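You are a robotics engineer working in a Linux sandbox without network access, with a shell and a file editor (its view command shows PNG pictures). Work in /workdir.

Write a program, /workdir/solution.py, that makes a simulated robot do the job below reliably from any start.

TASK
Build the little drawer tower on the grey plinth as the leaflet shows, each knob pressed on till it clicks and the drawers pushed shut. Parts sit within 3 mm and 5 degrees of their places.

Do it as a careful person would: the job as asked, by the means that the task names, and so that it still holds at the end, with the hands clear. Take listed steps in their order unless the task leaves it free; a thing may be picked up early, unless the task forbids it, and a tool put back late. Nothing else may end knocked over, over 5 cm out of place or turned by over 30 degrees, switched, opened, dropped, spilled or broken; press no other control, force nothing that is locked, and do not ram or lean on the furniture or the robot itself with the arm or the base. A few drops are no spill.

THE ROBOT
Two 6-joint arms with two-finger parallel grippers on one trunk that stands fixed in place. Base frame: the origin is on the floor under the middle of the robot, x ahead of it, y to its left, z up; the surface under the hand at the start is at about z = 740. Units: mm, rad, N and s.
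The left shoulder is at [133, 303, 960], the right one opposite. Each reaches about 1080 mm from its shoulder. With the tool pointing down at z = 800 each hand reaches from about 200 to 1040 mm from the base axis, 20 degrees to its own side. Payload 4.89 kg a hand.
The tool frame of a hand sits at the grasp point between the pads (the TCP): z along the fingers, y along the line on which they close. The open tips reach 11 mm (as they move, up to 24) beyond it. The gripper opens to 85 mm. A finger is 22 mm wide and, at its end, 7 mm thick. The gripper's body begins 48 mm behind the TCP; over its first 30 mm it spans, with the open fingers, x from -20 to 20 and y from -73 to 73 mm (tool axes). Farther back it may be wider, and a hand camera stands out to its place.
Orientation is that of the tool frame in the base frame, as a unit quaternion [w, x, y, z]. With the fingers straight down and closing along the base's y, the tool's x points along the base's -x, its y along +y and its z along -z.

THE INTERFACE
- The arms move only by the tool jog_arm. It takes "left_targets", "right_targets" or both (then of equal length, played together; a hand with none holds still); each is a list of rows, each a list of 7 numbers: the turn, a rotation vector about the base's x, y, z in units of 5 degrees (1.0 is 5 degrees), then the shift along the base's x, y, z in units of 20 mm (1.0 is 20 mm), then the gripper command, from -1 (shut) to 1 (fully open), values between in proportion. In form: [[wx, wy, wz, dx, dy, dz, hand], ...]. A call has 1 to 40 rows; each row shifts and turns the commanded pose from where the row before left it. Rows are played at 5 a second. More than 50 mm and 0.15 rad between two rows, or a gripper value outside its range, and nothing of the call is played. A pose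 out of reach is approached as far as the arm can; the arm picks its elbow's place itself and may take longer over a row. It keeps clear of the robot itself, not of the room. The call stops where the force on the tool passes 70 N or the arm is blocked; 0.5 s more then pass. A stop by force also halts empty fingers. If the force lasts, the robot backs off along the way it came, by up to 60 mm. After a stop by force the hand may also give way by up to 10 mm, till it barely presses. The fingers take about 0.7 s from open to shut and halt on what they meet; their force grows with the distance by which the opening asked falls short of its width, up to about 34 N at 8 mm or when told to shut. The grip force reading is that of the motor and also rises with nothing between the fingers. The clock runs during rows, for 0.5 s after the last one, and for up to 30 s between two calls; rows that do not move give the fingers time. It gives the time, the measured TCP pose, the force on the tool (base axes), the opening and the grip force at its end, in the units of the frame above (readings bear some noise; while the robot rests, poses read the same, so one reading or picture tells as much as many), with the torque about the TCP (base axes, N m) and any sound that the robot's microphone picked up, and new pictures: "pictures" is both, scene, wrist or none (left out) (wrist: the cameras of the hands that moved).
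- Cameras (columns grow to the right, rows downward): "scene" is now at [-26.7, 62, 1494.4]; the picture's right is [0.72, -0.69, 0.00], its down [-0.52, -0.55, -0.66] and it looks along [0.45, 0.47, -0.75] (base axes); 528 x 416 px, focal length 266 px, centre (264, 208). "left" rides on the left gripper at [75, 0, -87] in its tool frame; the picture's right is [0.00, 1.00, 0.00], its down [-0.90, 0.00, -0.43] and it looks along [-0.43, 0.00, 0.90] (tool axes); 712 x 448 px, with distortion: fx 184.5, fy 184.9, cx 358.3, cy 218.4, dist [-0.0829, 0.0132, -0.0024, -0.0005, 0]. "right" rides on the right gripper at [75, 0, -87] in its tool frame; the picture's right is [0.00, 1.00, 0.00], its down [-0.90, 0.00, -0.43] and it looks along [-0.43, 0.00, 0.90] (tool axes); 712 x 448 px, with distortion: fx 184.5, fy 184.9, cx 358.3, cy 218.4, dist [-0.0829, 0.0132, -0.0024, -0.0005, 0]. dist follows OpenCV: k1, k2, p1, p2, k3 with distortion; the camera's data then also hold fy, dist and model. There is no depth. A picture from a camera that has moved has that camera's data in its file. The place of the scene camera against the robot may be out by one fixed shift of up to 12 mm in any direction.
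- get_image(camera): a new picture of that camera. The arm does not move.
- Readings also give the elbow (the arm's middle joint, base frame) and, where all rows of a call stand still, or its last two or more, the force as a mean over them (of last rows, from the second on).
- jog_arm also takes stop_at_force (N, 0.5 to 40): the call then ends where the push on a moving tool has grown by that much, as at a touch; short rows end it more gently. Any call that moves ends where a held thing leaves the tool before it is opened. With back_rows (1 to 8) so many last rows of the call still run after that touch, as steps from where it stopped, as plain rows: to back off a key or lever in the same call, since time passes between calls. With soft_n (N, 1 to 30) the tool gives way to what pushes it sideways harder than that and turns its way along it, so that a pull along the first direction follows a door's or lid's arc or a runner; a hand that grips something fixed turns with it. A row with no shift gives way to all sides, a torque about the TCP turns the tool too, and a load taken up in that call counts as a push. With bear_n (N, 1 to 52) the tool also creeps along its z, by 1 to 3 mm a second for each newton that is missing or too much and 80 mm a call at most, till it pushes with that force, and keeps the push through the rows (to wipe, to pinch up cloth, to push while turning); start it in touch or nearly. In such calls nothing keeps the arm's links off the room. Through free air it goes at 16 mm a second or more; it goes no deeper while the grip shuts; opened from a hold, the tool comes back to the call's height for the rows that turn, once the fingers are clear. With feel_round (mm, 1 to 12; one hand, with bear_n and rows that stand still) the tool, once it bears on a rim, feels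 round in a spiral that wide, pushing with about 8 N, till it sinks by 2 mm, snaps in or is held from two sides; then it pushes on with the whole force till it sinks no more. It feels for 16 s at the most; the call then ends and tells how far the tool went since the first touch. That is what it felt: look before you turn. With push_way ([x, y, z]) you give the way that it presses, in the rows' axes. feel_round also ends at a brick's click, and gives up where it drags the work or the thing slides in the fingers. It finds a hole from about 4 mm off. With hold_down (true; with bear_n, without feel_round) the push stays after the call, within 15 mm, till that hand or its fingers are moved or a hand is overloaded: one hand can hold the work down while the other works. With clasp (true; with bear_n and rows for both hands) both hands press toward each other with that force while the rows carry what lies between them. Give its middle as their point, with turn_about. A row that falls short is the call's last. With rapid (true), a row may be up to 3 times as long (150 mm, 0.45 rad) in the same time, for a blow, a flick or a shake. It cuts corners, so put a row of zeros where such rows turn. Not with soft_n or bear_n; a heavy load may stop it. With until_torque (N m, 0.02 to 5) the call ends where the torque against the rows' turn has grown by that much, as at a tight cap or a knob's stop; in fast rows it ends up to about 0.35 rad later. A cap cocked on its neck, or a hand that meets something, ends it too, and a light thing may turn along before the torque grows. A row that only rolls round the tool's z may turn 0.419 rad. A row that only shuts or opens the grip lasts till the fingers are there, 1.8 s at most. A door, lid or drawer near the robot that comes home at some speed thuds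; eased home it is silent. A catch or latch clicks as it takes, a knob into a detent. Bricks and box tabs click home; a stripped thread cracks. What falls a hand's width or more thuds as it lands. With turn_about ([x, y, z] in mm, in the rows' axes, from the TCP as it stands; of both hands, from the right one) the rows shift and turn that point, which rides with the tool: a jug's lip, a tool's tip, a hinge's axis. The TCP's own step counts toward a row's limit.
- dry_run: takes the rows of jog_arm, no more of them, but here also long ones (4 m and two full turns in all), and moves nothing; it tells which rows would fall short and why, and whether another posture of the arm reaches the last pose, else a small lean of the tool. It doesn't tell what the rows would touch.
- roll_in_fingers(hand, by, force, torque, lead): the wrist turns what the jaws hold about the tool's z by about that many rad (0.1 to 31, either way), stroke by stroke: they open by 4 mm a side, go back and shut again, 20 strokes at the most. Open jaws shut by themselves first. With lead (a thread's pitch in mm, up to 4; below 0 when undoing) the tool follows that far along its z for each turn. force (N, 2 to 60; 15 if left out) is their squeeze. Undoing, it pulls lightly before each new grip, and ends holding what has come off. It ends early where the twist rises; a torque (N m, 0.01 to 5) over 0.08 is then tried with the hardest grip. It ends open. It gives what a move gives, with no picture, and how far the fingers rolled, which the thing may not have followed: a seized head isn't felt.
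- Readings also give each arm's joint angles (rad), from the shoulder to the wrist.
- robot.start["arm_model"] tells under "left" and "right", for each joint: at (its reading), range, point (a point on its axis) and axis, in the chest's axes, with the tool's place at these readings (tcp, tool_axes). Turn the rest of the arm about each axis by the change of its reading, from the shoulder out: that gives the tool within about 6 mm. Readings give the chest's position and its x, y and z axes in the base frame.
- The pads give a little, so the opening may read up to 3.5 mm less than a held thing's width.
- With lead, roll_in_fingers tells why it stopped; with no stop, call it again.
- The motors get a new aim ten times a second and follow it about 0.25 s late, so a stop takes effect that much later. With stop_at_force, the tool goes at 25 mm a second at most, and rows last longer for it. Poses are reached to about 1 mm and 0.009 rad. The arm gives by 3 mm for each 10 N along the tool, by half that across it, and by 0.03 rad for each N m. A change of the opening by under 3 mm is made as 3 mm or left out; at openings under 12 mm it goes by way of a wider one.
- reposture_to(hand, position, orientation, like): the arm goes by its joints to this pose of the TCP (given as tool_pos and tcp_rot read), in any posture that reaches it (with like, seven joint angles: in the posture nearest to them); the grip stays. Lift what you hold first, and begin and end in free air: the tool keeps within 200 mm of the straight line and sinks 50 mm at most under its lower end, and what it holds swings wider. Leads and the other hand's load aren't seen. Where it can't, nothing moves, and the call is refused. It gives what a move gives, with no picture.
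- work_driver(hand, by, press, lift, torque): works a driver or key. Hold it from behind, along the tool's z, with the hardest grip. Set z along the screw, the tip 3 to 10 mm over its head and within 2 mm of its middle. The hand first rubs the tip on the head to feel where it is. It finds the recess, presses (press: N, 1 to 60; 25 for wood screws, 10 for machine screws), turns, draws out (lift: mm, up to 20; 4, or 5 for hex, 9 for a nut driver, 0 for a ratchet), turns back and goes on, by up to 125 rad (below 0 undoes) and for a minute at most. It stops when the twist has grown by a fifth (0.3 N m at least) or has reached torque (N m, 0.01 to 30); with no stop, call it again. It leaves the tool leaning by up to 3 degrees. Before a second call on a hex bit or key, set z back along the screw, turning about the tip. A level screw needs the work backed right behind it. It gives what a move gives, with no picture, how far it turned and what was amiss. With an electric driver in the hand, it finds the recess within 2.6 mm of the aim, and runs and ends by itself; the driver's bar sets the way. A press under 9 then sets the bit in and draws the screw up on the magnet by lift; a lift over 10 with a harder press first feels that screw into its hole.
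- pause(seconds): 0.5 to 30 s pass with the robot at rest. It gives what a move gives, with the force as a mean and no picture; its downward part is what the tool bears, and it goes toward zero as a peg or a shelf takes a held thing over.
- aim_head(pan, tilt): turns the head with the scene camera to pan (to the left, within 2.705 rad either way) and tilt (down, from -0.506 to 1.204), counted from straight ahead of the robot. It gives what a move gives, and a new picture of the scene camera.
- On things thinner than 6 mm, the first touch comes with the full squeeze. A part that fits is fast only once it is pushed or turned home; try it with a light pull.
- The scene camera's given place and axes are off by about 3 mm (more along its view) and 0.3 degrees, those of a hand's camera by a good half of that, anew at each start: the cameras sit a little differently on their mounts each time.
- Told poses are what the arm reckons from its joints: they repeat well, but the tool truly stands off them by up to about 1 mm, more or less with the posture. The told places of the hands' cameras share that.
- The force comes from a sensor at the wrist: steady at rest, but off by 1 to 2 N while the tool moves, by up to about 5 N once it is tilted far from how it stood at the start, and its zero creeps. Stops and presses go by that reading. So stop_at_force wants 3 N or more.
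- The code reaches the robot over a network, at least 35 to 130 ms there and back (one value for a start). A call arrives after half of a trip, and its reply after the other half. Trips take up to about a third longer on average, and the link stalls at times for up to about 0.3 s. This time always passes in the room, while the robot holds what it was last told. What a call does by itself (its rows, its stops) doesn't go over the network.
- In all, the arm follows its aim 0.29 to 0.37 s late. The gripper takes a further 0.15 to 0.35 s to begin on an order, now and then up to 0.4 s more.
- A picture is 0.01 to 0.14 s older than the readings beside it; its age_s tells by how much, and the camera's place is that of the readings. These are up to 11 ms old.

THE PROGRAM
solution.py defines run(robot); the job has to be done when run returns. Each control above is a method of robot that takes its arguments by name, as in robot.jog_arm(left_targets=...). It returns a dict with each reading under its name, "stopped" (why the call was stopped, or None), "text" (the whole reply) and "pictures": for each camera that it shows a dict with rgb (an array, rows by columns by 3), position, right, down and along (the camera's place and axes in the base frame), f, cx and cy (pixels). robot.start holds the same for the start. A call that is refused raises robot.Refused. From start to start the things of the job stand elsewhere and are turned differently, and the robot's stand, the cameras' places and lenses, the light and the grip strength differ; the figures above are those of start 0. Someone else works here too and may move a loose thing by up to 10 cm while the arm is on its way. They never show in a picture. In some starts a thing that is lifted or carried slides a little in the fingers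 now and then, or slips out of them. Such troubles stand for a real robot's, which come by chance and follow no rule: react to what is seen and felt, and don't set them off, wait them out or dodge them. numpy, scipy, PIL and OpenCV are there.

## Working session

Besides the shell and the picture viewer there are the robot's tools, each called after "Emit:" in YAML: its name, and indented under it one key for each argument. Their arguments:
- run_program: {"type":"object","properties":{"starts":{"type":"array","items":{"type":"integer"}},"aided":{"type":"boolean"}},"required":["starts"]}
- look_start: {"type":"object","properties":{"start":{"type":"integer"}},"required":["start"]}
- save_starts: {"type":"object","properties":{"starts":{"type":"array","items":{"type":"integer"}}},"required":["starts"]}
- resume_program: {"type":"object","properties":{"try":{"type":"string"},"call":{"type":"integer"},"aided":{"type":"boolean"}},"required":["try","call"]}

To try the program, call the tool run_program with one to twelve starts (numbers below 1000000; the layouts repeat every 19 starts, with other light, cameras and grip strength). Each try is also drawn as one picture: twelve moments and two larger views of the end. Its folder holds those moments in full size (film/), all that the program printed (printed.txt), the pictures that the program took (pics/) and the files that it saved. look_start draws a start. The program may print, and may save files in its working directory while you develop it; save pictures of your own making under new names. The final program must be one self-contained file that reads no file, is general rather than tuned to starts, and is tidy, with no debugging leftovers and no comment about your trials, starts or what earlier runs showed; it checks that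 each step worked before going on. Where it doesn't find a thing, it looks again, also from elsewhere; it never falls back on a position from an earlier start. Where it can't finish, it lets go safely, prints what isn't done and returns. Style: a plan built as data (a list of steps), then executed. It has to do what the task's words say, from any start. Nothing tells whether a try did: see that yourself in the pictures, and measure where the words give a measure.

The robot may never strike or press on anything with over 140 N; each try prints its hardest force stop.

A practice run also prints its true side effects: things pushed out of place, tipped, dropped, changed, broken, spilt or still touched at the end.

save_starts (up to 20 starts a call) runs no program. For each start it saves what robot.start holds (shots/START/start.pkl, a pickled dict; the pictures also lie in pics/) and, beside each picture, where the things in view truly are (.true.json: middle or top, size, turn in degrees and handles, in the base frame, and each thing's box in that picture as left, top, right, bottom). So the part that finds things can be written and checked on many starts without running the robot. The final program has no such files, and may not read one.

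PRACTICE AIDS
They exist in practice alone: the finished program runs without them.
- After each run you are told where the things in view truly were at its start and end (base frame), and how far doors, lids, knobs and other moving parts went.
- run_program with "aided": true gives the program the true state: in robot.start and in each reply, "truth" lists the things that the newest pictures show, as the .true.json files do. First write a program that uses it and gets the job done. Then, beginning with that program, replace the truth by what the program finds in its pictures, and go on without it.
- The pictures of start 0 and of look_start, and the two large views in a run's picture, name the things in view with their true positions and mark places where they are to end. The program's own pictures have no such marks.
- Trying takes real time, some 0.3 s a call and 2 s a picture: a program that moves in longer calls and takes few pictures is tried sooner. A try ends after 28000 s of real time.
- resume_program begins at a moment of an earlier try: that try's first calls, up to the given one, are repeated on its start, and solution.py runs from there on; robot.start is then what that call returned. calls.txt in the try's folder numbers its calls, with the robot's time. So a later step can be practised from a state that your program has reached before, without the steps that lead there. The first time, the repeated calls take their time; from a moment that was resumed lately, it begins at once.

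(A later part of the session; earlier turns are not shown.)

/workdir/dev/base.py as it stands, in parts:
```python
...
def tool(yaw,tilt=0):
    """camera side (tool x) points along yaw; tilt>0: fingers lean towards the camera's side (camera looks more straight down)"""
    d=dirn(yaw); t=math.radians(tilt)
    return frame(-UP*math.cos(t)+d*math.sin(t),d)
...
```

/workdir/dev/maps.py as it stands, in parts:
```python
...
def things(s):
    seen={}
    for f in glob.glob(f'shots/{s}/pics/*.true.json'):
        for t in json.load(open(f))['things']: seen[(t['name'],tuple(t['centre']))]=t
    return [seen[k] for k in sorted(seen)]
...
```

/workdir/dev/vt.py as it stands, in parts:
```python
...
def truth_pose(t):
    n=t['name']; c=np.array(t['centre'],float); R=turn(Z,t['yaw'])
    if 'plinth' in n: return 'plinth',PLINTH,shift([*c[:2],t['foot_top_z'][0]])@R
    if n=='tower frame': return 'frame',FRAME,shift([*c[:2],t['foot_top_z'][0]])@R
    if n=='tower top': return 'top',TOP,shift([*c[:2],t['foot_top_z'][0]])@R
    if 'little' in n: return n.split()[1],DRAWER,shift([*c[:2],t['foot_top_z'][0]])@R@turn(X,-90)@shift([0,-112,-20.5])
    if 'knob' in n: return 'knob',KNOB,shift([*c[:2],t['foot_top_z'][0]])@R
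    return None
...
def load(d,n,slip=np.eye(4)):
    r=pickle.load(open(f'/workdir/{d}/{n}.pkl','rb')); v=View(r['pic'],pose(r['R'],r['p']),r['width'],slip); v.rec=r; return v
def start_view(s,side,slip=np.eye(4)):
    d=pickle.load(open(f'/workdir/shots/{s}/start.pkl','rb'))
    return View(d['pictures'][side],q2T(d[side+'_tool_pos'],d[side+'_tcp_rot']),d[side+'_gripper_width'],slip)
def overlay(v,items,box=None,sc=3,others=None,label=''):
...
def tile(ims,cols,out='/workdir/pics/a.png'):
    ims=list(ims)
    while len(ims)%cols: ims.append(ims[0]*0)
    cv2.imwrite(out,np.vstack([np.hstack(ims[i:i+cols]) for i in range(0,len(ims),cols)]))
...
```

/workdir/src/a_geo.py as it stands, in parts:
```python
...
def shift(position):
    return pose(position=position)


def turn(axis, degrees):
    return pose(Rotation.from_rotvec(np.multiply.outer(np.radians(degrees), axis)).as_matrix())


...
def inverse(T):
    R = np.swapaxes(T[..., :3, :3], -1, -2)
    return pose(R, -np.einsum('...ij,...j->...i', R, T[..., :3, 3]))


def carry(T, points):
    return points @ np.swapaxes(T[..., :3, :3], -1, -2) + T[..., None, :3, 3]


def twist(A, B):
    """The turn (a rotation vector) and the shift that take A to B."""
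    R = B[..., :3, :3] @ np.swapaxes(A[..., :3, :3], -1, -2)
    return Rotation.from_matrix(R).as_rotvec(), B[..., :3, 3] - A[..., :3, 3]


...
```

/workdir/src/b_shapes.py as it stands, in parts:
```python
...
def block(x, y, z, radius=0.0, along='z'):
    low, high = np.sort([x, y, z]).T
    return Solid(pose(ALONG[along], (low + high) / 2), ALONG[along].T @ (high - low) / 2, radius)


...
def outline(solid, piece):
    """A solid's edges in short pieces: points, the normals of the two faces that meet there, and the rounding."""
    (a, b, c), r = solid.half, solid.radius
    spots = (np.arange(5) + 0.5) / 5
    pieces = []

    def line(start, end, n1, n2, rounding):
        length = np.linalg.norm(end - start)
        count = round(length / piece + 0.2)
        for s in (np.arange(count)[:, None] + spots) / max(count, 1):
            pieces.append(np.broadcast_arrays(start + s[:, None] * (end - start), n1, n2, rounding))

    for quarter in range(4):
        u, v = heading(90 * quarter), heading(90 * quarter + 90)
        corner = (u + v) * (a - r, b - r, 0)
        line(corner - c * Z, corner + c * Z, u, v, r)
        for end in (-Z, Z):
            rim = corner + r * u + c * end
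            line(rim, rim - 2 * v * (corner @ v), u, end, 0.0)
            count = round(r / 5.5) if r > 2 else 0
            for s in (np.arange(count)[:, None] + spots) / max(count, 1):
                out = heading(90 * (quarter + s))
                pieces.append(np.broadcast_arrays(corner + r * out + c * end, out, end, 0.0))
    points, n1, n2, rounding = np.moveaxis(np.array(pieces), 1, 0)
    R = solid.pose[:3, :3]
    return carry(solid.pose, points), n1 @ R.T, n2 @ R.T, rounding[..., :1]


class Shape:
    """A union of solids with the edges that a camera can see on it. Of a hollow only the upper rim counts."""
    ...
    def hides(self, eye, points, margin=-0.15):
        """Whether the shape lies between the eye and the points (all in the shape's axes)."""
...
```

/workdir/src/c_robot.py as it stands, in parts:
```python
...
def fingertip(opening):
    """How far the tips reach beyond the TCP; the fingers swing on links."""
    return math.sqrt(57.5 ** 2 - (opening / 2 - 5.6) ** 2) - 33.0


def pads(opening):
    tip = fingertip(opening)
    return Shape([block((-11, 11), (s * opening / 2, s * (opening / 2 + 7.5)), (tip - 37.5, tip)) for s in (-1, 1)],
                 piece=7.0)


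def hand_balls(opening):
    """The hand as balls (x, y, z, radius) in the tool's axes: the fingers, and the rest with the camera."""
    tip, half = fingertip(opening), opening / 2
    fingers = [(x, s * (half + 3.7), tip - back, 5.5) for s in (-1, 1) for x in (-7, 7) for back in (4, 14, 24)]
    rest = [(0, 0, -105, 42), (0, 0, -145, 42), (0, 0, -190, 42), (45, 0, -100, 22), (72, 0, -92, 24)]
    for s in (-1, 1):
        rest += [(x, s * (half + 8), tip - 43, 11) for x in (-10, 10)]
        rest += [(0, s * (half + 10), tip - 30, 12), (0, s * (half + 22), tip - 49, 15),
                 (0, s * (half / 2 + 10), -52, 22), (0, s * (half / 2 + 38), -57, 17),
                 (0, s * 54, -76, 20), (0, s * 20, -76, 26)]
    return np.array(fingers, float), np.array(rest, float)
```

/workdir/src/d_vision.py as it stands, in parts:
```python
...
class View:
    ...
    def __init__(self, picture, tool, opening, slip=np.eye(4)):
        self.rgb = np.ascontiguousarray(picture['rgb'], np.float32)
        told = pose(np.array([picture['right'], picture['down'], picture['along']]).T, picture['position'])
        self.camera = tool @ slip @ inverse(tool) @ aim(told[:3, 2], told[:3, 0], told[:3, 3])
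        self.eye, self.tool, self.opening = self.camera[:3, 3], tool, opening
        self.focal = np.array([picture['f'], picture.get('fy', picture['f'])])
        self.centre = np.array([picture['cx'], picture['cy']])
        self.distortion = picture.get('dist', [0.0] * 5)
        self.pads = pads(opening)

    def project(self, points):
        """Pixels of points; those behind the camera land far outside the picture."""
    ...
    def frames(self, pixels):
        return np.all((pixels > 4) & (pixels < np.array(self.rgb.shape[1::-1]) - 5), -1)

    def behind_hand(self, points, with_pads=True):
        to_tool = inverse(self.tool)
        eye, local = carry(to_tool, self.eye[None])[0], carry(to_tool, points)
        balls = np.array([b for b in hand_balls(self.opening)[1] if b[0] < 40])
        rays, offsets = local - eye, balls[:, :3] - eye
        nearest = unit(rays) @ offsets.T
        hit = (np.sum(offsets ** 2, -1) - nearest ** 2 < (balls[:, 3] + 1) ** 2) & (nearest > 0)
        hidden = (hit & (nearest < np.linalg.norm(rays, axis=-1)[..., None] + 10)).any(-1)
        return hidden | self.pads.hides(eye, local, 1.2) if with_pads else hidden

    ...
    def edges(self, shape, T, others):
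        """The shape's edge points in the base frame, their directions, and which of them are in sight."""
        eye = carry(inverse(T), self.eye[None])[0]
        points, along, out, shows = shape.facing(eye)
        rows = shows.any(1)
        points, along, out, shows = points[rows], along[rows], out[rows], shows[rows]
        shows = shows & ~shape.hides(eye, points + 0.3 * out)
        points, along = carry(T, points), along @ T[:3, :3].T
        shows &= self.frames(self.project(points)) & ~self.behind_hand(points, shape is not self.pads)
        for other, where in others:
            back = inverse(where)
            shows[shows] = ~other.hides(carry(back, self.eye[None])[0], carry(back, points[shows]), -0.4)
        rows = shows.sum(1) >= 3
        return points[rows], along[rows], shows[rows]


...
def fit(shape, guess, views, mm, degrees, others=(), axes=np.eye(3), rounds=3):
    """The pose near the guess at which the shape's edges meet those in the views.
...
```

View /workdir/pics/a.png

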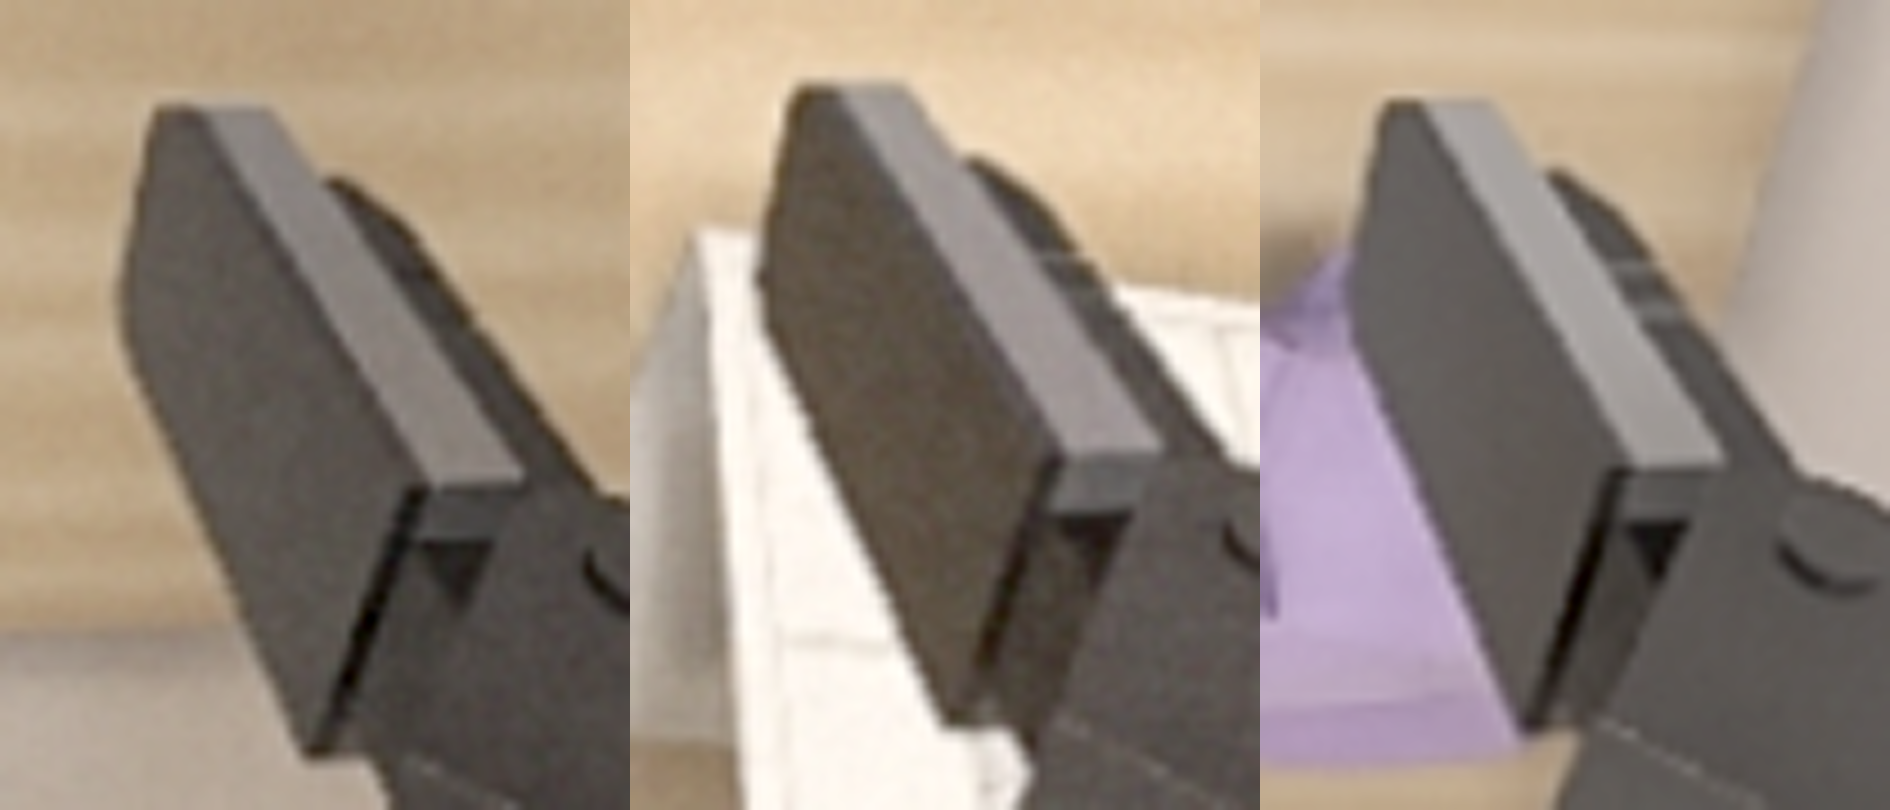

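```bash
cd /workdir; python3 - <<'E'
s=open('src/d_vision.py').read()
s=s.replace("def behind_hand(self, points, with_pads=True):","def behind_hand(self, points):")
s=s.replace("return hidden | self.pads.hides(eye, local, 1.2) if with_pads else hidden","return hidden | self.pads.hides(eye, local, 1.2)")
s=s.replace("shows &= self.frames(self.project(points)) & ~self.behind_hand(points, shape is not self.pads)","shows &= self.frames(self.project(points))\n        if shape is not self.pads:\n            shows &= ~self.behind_hand(points)")
open('src/d_vision.py','w').write(s)
E
cat >> dev/vt.py <<'E'
def tune(score,d,steps,passes=3):
    d=dict(d); best=score(d)
    for p in range(passes):
        for k in steps:
            h=steps[k]/(1+p*0.5)
            for _ in range(4):
                a,b=score({**d,k:d[k]-h}),score({**d,k:d[k]+h})
                if max(a,b)<=best:
                    x=d[k]+0.5*h*(a-b)/min(a-2*best+b,-1e-9); s=score({**d,k:x})
                    if s>best: d[k],best=x,s
                    break
                d[k],best=(d[k]-h,a) if a>b else (d[k]+h,b)
        print({k:round(float(v),2) for k,v in d.items()},round(best,4),flush=True)
    return d
E
cat > /tmp/t.py <<'E'
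exec(open('/workdir/dev/vt.py').read())
V=[start_view(s,side) for s in range(19) for side in ('left','right')]
def mk(d,o): return Shape([block((-d['a'],d['a']),(s*(o/2+d['g']+y0),s*(o/2+d['g']+y1)),(d['tip']-d['L'],d['tip'])) for s in(-1,1) for y0,y1 in((0,d['t1']-0.4),(d['t1'],d['t2']))],piece=7.)
def run(d):
    out=[]
    for v in V:
        v.pads=mk(d,v.opening); f=fit(v.pads,v.tool,[v],2.5,0.2,axes=v.tool[:3,:3]); out.append(np.r_[(inverse(v.tool)@f.pose)[:3,3],f.support])
    return np.array(out)
def score(d):
    o=run(d); return o[:,3].mean()-0.01*np.sum(o[:,:3].mean(0)**2)
d=tune(score,dict(a=11,g=0,t1=1.15,t2=7.5,tip=11,L=37.5),dict(a=.3,g=.2,t1=.2,t2=.2,tip=.3,L=.3))
o=run(d); print(o.mean(0),o.std(0),o[:,3].min())
E
python3 /tmp/t.py
```

```text
{'a': 11.0, 'g': 0.0, 't1': 1.62, 't2': 6.7, 'tip': 11.6, 'L': 37.2} 0.7642
{'a': 10.81, 'g': 0.16, 't1': 1.69, 't2': 6.69, 'tip': 11.59, 'L': 37.2} 0.7833
{'a': 10.81, 'g': 0.16, 't1': 1.69, 't2': 6.69, 'tip': 11.59, 'L': 37.2} 0.7833
[ 0.06 -0.11 -0.01  0.78] [1.24 1.29 1.66 0.04] 0.6879141810189154
```

```bash
cd /workdir; python3 - <<'E'
s=open('src/c_robot.py').read()
i=s.index('def pads('); j=s.index('def hand_balls')
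s=s[:i]+'''def pads(opening):
    """The two fingertips as a camera sees them: a dark pad on a lighter holder each."""
    tip = fingertip(opening) + 0.6
    return Shape([block((-10.8, 10.8), (s * (opening / 2 + inner), s * (opening / 2 + outer)), (tip - 37.2, tip))
                  for s in (-1, 1) for inner, outer in ((0.15, 1.45), (1.85, 6.85))], piece=7.0)


'''+s[j:]
open('src/c_robot.py','w').write(s)
E
cat >> dev/vt.py <<'E'
_slips={}
def slips(s):
    if s not in _slips:
        out={}
        for side in('left','right'):
            v=start_view(s,side); f=fit(v.pads,v.tool,[v],2.5,0.1,axes=v.tool[:3,:3]); out[side]=inverse(f.pose)@v.tool
        _slips[s]=out
    return _slips[s]
def dview(s,n):
    p=f'/workdir/data/{s}/{n}.pkl'
    if not os.path.exists(p): return None
    side=pickle.load(open(p,'rb'))['side']; return load(f'data/{s}',n,slips(s)[side])
def dthings(s): return [x for x in map(truth_pose,pickle.load(open(f'/workdir/data/{s}/things.pkl','rb'))) if x]
E
cat > /tmp/t.py <<'E'
exec(open('/workdir/dev/vt.py').read())
rng=np.random.default_rng(1); res={}; ims=[]
for s in range(19):
    th=dthings(s)
    for n in ('c0','c1','c2','c3','s1','s2','s4'):
        v=dview(s,n)
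        if v is None: continue
        for k,(name,shape,T) in enumerate(th):
            if np.linalg.norm(v.eye-T[:3,3])>(330 if n[0]=='c' else 520): continue
            others=[(b,c) for j,(a,b,c) in enumerate(th) if j!=k]
            c=carry(T,shape.middle[None])[0]
            G=shift(c+np.r_[rng.normal(size=2)*3,0])@turn(Z,rng.normal()*2.5)@shift(-c)@T
            t=time.time(); f=fit(shape,G,[v],(4,4,1.5),(.5,.5,4),others); t=time.time()-t
            if f.seen<(5 if name=='knob' else 20): continue
            e=carry(f.pose,shape.middle[None])[0]-c; w=np.degrees(twist(T,f.pose)[0])
            kind='drawer' if shape is DRAWER else name
            res.setdefault((kind,n[0]),[]).append(np.r_[e,w,f.support,f.seen,t])
            if np.linalg.norm(e[:2])>2.5 and len(ims)<12: ims.append(overlay(v,[(shape,f.pose)],sc=2.1,others=others,label=f'{s} {n} {e} {f.support:.2f}'))
for k in sorted(res):
    r=np.array(res[k]); print(k,len(r),'mean',r.mean(0),'sd',r.std(0)[:7],'bad',(np.linalg.norm(r[:,:2],axis=1)>2.5).sum(),'minsup',np.sort(r[:,6])[:3])
tile(ims,4)
E
python3 /tmp/t.py
```

```text
Traceback (most recent call last):
  File "/tmp/t.py", line 4, in <module>
    th=dthings(s)
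  File "<string>", line 58, in dthings
  File "<string>", line 5, in truth_pose
KeyError: 'yaw'
```

View /workdir/pics/a.png

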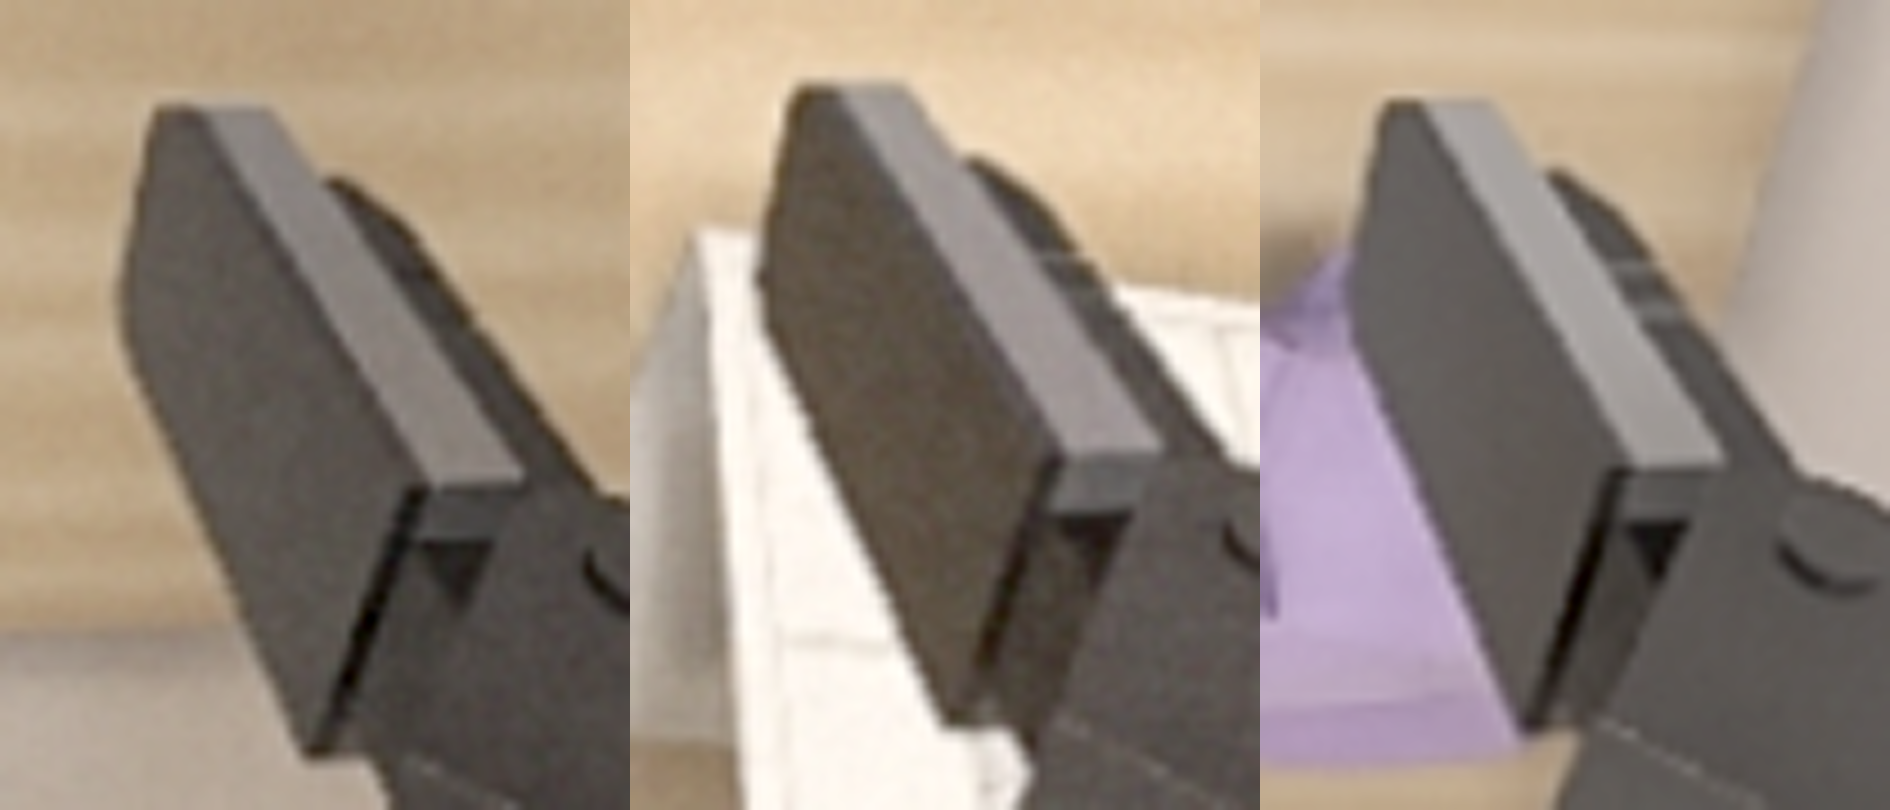

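```bash
cd /workdir; sed -i "s/R=turn(Z,t\['yaw'\])/R=turn(Z,t.get('yaw',0))/" dev/vt.py; python3 /tmp/t.py
```

```text
('drawer', 'c') 141 mean [ 0.14 -0.42 -0.53 -0.16 -0.   -0.04  0.72 43.77  0.02] sd [0.93 1.16 0.65 0.32 0.28 0.51 0.08] bad 12 minsup [0.39 0.51 0.51]
('drawer', 's') 107 mean [-0.14 -0.81 -0.78 -0.16  0.05  0.09  0.74 33.85  0.02] sd [1.08 1.17 0.65 0.28 0.22 0.61 0.08] bad 12 minsup [0.54 0.54 0.56]
('frame', 'c') 24 mean [-0.3  -0.39 -0.91  0.   -0.1  -0.01  0.76 65.41  0.03] sd [0.84 0.68 0.61 0.17 0.16 0.28 0.12] bad 1 minsup [0.49 0.57 0.58]
('frame', 's') 15 mean [-1.49 -1.27 -0.06  0.06 -0.03 -0.11  0.68 43.97  0.03] sd [1.19 0.75 0.83 0.12 0.14 0.34 0.12] bad 5 minsup [0.48 0.49 0.53]
('knob', 'c') 89 mean [-0.16 -0.73 -0.07  0.    0.    0.08  0.67  6.18  0.01] sd [1.46 1.74 0.24 0.02 0.02 2.55 0.12] bad 15 minsup [0.14 0.23 0.3 ]
('knob', 's') 30 mean [ 0.46  0.11 -0.03  0.    0.01 -0.7   0.67  5.81  0.01] sd [2.38 2.18 0.15 0.02 0.02 2.66 0.19] bad 6 minsup [0.26 0.29 0.29]
('plinth', 'c') 18 mean [-0.3  -0.64 -3.6   0.02  0.17  0.05  0.83 40.41  0.02] sd [0.71 0.52 0.46 0.15 0.17 0.41 0.08] bad 0 minsup [0.69 0.7  0.72]
('plinth', 's') 27 mean [-0.66 -0.96 -2.1  -0.11  0.31 -0.13  0.8  28.44  0.02] sd [1.15 1.14 0.5  0.36 0.34 0.46 0.07] bad 3 minsup [0.64 0.66 0.73]
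('top', 's') 1 mean [-1.1  -1.79 -2.29 -0.71  0.13  0.2   0.88 42.72  0.02] sd [0. 0. 0. 0. 0. 0. 0.] bad 0 minsup [0.88]
```

```bash
cd /workdir; cat > /tmp/t.py <<'E'
exec(open('/workdir/dev/vt.py').read())
which=sys.argv[1]
cases=[]
def add(v,th,lim):
    for k,(name,shape,T) in enumerate(th):
        kind='drawer' if shape is DRAWER else name
        if kind!=which or np.linalg.norm(v.eye-carry(T,shape.middle[None])[0])>lim: continue
        others=[(b,c) for j,(a,b,c) in enumerate(th) if j!=k and np.linalg.norm(c[:3,3]-T[:3,3])<260]
        f=fit(shape,T,[v],(2,2,.5),(.3,.3,1),others)
        if f.seen>(5 if name=='knob' else 25): cases.append((v,T,others))
for s in range(19):
    for n in ('c0','c1','c2','c3'):
        v=dview(s,n)
        if v: add(v,dthings(s),{'top':400,'drawer':240,'knob':295}.get(which,330))
for n in 'p0 p1 p2 d0 d1 d2 d3 d4 k0 f0 f1 f2 f3 f4 t0 t1 t2 t3'.split():
    add(load('runs/004_start1',n,slips(1)['left']),dthings(1),250)
print(len(cases))
M={'plinth':(lambda d:Shape([block((-d['a'],d['a']),(-d['b'],d['b']),(d['z0'],d['h']),d['r'])]+[rod(x,y,(d['h'],d['ph']),d['pr']) for x,y in POSTS]),dict(a=63,b=60,z0=0,h=10,r=3,pr=2.7,ph=16),dict(a=.4,b=.4,h=.5,z0=.5,r=1,pr=.3,ph=.7)),
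'drawer':(lambda d:Shape([block((-d['a'],d['a']),(d['y0'],112),(20.5-d['h'],20.5+d['h']),d['r']),block((-d['sr'],d['sr']),(d['s'],d['y0']),(20.5-d['sr'],20.5+d['sr']),d['sr'],'y')],block((d['w']-d['a'],d['a']-d['w']),(d['y0']+d['w'],112-d['w']),(2,20.5+d['h']))),dict(a=48,y0=0,h=20.5,r=2.5,sr=3,s=-7,w=2),dict(a=.3,y0=.4,h=.3,r=.6,sr=.3,s=.6,w=.3)),
'frame':(lambda d:Shape([block((-d['i'],d['i']),(-d['f'],d['bi']),(0,d['fl'])),block((-d['i'],d['i']),(d['bi'],d['b']),(0,d['h']))]+[block((d['i']*s,d['o']*s),(-d['f'],d['b']),(0,d['h'])) for s in(-1,1)]+[rod(d['px']*x,d['py']*y,z,r) for x in(-1,1) for y in(-1,1) for z,r in(((0,d['h']),d['r']),((d['h'],d['ph']),d['pr']))]),dict(i=49,o=51.5,f=59,bi=56.5,b=59,fl=2.5,h=46,px=56.5,py=52.5,r=6.6,pr=2.7,ph=52),{k:.3 for k in 'i o f bi b fl h px py r pr ph'.split()}),
'top':(lambda d:Shape([block((-d['a'],d['a']),(-d['b'],d['b']),(d['z'],d['h']),d['r'])]+[rod(x,y,(0,d['z']),6.6) for x,y in POSTS]+[block((-48,48),(56.5*s,59*s),(0,d['z'])) for s in(-1,1)],block((d['w']-d['a'],d['a']-d['w']),(d['w']-d['b'],d['b']-d['w']),(13,d['h']),d['r']-d['w'])),dict(a=63.5,b=60.5,z=10,h=27,r=8,w=2.5),dict(a=.3,b=.3,z=.5,h=.4,r=.7,w=.3)),
'knob':(lambda d:Shape([rod(0,0,(0,d['n']),d['nr']),rod(0,0,(d['n'],d['h']),d['r'])],piece=8.),dict(n=7,nr=7,h=17,r=10.5),dict(n=.6,nr=.4,h=.5,r=.3))}
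mk,d,steps=M[which]
def run(d):
    sh=mk(d); out=[]
    for v,T,o in cases:
        f=fit(sh,T,[v],(1.2,1.2,.4),(.2,.2,.7),o,rounds=2); e=carry(f.pose,sh.middle[None])[0]-carry(T,sh.middle[None])[0]
        out.append(np.r_[e,f.support,e@v.tool[:3,:3]])
    return np.array(out)
def score(d):
    o=run(d); return o[:,3].mean()-0.1*o[:,2].mean()**2
d=tune(score,d,steps,2)
o=run(d); print(which,'mean',o.mean(0),'sd',o.std(0))
E
export OMP_NUM_THREADS=1 OPENBLAS_NUM_THREADS=1; (for w in plinth top knob drawer; do python3 /tmp/t.py $w; done > /tmp/o1 2>&1) & python3 /tmp/t.py frame; wait; cat /tmp/o1
```

```text
87
{'i': 48.52, 'o': 51.6, 'f': 58.1, 'bi': 55.74, 'b': 59.0, 'fl': 1.9, 'h': 45.57, 'px': 56.11, 'py': 51.87, 'r': 7.11, 'pr': 2.7, 'ph': 50.8} 0.7648
{'i': 48.64, 'o': 51.78, 'f': 58.1, 'bi': 55.85, 'b': 59.2, 'fl': 1.7, 'h': 45.35, 'px': 56.02, 'py': 51.87, 'r': 7.11, 'pr': 2.7, 'ph': 50.0} 0.7791
frame mean [-0.75 -0.4   0.04  0.78  0.72 -0.48 -0.22] sd [0.79 0.67 0.32 0.1  0.71 0.69 0.37]
21
Traceback (most recent call last):
  File "/tmp/t.py", line 32, in <module>
    d=tune(score,d,steps,2)
  File "<string>", line 38, in tune
  File "/tmp/t.py", line 31, in score
    o=run(d); return o[:,3].mean()-0.1*o[:,2].mean()**2
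  File "/tmp/t.py", line 25, in run
    sh=mk(d); out=[]
  File "/tmp/t.py", line 18, in <lambda>
    M={'plinth':(lambda d:Shape([block((-d['a'],d['a']),(-d['b'],d['b']),(d['z0'],d['h']),d['r'])]+[rod(x,y,(d['h'],d['ph']),d['pr']) for x,y in POSTS]),dict(a=63,b=60,z0=0,h=10,r=3,pr=2.7,ph=16),dict(a=.4,b=.4,h=.5,z0=.5,r=1,pr=.3,ph=.7)),
                          ~~~~~^^^^^^^^^^^^^^^^^^^^^^^^^^^^^^^^^^^^^^^^^^^^^^^^^^^^^^^^^^^^^^^^^^^^^^^^^^^^^^^^^^^^^^^^^^^^^^^^^^^^^^^^^^^^^^^^^^^^^^^^^
  File "/workdir/src/b_shapes.py", line 62, in __init__
    points, n1, n2, rounding = map(np.concatenate, zip(*(outline(s, piece) for s in solids)))
                                                   ~~~^^^^^^^^^^^^^^^^^^^^^^^^^^^^^^^^^^^^^^
  File "/workdir/src/b_shapes.py", line 62, in <genexpr>
    points, n1, n2, rounding = map(np.concatenate, zip(*(outline(s, piece) for s in solids)))
                                                         ~~~~~~~^^^^^^^^^^
  File "/workdir/src/b_shapes.py", line 44, in outline
    points, n1, n2, rounding = np.moveaxis(np.array(pieces), 1, 0)
                               ~~~~~~~~~~~^^^^^^^^^^^^^^^^^^^^^^^^
numpy.exceptions.AxisError: source: axis 1 is out of bounds for array of dimension 1
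23
{'a': 63.5, 'b': 60.8, 'z': 10.38, 'h': 26.25, 'r': 8.7, 'w': 2.8} 0.5912
{'a': 63.9, 'b': 61.05, 'z': 10.05, 'h': 25.74, 'r': 8.7, 'w': 2.8} 0.6009
top mean [-0.59 -0.26 -0.08  0.6   0.63 -0.23 -0.14] sd [0.8  0.72 0.18 0.15 0.83 0.58 0.37]
26
{'n': 9.4, 'nr': 7.0, 'h': 15.0, 'r': 10.5} 0.681
{'n': 9.0, 'nr': 7.0, 'h': 14.0, 'r': 10.5} 0.6823
knob mean [ 0.03 -0.31  0.    0.68  0.33 -0.17 -0.  ] sd [0.57 0.64 0.02 0.11 0.64 0.54 0.02]
15
{'a': 47.7, 'y0': 0.07, 'h': 20.4, 'r': 2.91, 'sr': 2.7, 's': -5.51, 'w': 0.8} 0.7576
{'a': 47.75, 'y0': -0.12, 'h': 20.33, 'r': 2.51, 'sr': 2.7, 's': -5.51, 'w': 0.2} 0.7764
drawer mean [-0.52 -0.03 -0.06  0.78  0.47 -0.49  0.03] sd [0.34 0.65 0.27 0.06 0.36 0.45 0.29]
```

```bash
cd /workdir; sed -i "s/self.centre = np.array(\[picture\['cx'\], picture\['cy'\]\])/self.centre = np.array([picture['cx'], picture['cy']]) - 0.5/" src/d_vision.py
sed -i "s/np.moveaxis(np.array(pieces), 1, 0)/np.moveaxis(np.reshape(pieces, (-1, 4, 5, 3)), 1, 0)/; s/count = round(r \/ 5.5) if r > 2 else 0/count = round(r \/ 5.5 + 0.1)/" src/b_shapes.py
cp /tmp/t.py dev/dims.py
cat > /tmp/p.py <<'E'
exec(open('/workdir/dev/vt.py').read())
V=[start_view(s,side) for s in range(19) for side in ('left','right')]
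def mk(d,o): return Shape([block((-d['a'],d['a']),(s*(o/2+y0),s*(o/2+y1)),(d['tip']-d['L'],d['tip'])) for s in(-1,1) for y0,y1 in((d['g'],d['t1']-0.4),(d['t1'],d['t2']))],piece=7.)
def run(d):
    out=[]
    for v in V:
        v.pads=mk(d,v.opening); f=fit(v.pads,v.tool,[v],2.5,0.1,axes=v.tool[:3,:3]); out.append(np.r_[(inverse(v.tool)@f.pose)[:3,3],f.support])
    return np.array(out)
def score(d):
    o=run(d); return o[:,3].mean()-0.01*np.sum(o[:,:3].mean(0)**2)
d=tune(score,dict(a=10.9,g=.15,t1=1.85,t2=6.85,tip=11.1,L=37.3),dict(a=.2,g=.1,t1=.2,t2=.2,tip=.2,L=.3))
o=run(d); print(o.mean(0),o.std(0),o[:,3].min())
E
export OMP_NUM_THREADS=1 OPENBLAS_NUM_THREADS=1; python3 /tmp/p.py
```

```text
{'a': 10.84, 'g': 0.15, 't1': 1.82, 't2': 6.81, 'tip': 11.5, 'L': 37.3} 0.7808
{'a': 10.84, 'g': 0.15, 't1': 1.82, 't2': 6.81, 'tip': 11.5, 'L': 37.3} 0.7808
{'a': 10.85, 'g': 0.16, 't1': 1.83, 't2': 6.81, 'tip': 11.5, 'L': 37.15} 0.782
[-0.18  0.16 -0.11  0.78] [1.24 1.29 1.66 0.04] 0.6850015782018272
```

```bash
cd /workdir; sed -i "s/tip = fingertip(opening) + 0.6/tip = fingertip(opening) + 0.35/" src/c_robot.py
sed -i "s/px=56.5,py=52.5,r=6.6,pr=2.7,ph=52/px=56,py=52,r=7,pr=2.7,ph=51/; s/for x,y in POSTS/for x in(-56,56) for y in(-52,52)/g" dev/dims.py
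export OMP_NUM_THREADS=1 OPENBLAS_NUM_THREADS=1; (for w in plinth top knob drawer; do python3 dev/dims.py $w; done > /tmp/o1 2>&1) & python3 dev/dims.py frame; wait; cat /tmp/o1
```

```text
87
{'i': 48.63, 'o': 51.75, 'f': 58.17, 'bi': 55.83, 'b': 59.14, 'fl': 1.96, 'h': 45.82, 'px': 55.97, 'py': 52.0, 'r': 7.08, 'pr': 2.7, 'ph': 51.9} 0.7455
{'i': 48.7, 'o': 51.81, 'f': 58.37, 'bi': 55.83, 'b': 59.11, 'fl': 1.96, 'h': 45.62, 'px': 55.97, 'py': 52.0, 'r': 7.13, 'pr': 2.7, 'ph': 51.8} 0.7508
frame mean [-0.39 -0.17  0.07  0.75  0.33 -0.22 -0.15] sd [0.77 0.59 0.32 0.09 0.71 0.65 0.35]
21
{'a': 63.0, 'b': 60.08, 'z0': -0.5, 'h': 9.97, 'r': 3.0, 'pr': 2.58, 'ph': 13.2} 0.796
{'a': 63.01, 'b': 60.08, 'z0': -0.5, 'h': 9.93, 'r': 3.13, 'pr': 2.58, 'ph': 11.33} 0.8069
plinth mean [-0.78 -0.1  -0.09  0.81  0.71 -0.36  0.03] sd [0.59 0.53 0.44 0.07 0.66 0.41 0.46]
23
{'a': 63.76, 'b': 61.0, 'z': 10.89, 'h': 26.51, 'r': 8.27, 'w': 2.95} 0.5969
{'a': 63.85, 'b': 61.08, 'z': 10.89, 'h': 26.22, 'r': 8.27, 'w': 2.96} 0.5999
top mean [-0.3  -0.02 -0.06  0.6   0.33  0.02 -0.06] sd [0.9  0.61 0.18 0.15 0.88 0.56 0.33]
26
{'n': 9.4, 'nr': 7.0, 'h': 17.0, 'r': 10.5} 0.6831
{'n': 10.56, 'nr': 7.0, 'h': 17.0, 'r': 10.5} 0.684
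knob mean [-0.26 -0.13 -0.    0.68  0.25  0.23  0.  ] sd [0.54 0.68 0.02 0.1  0.62 0.57 0.02]
15
{'a': 47.79, 'y0': 0.0, 'h': 20.43, 'r': 3.0, 'sr': 2.83, 's': -6.74, 'w': 0.8} 0.7425
{'a': 47.79, 'y0': -0.27, 'h': 20.39, 'r': 2.6, 'sr': 2.79, 's': -6.74, 'w': 0.32} 0.7563
drawer mean [-0.43 -0.06 -0.04  0.76  0.28 -0.38  0.03] sd [0.28 0.52 0.28 0.06 0.33 0.42 0.31]
```

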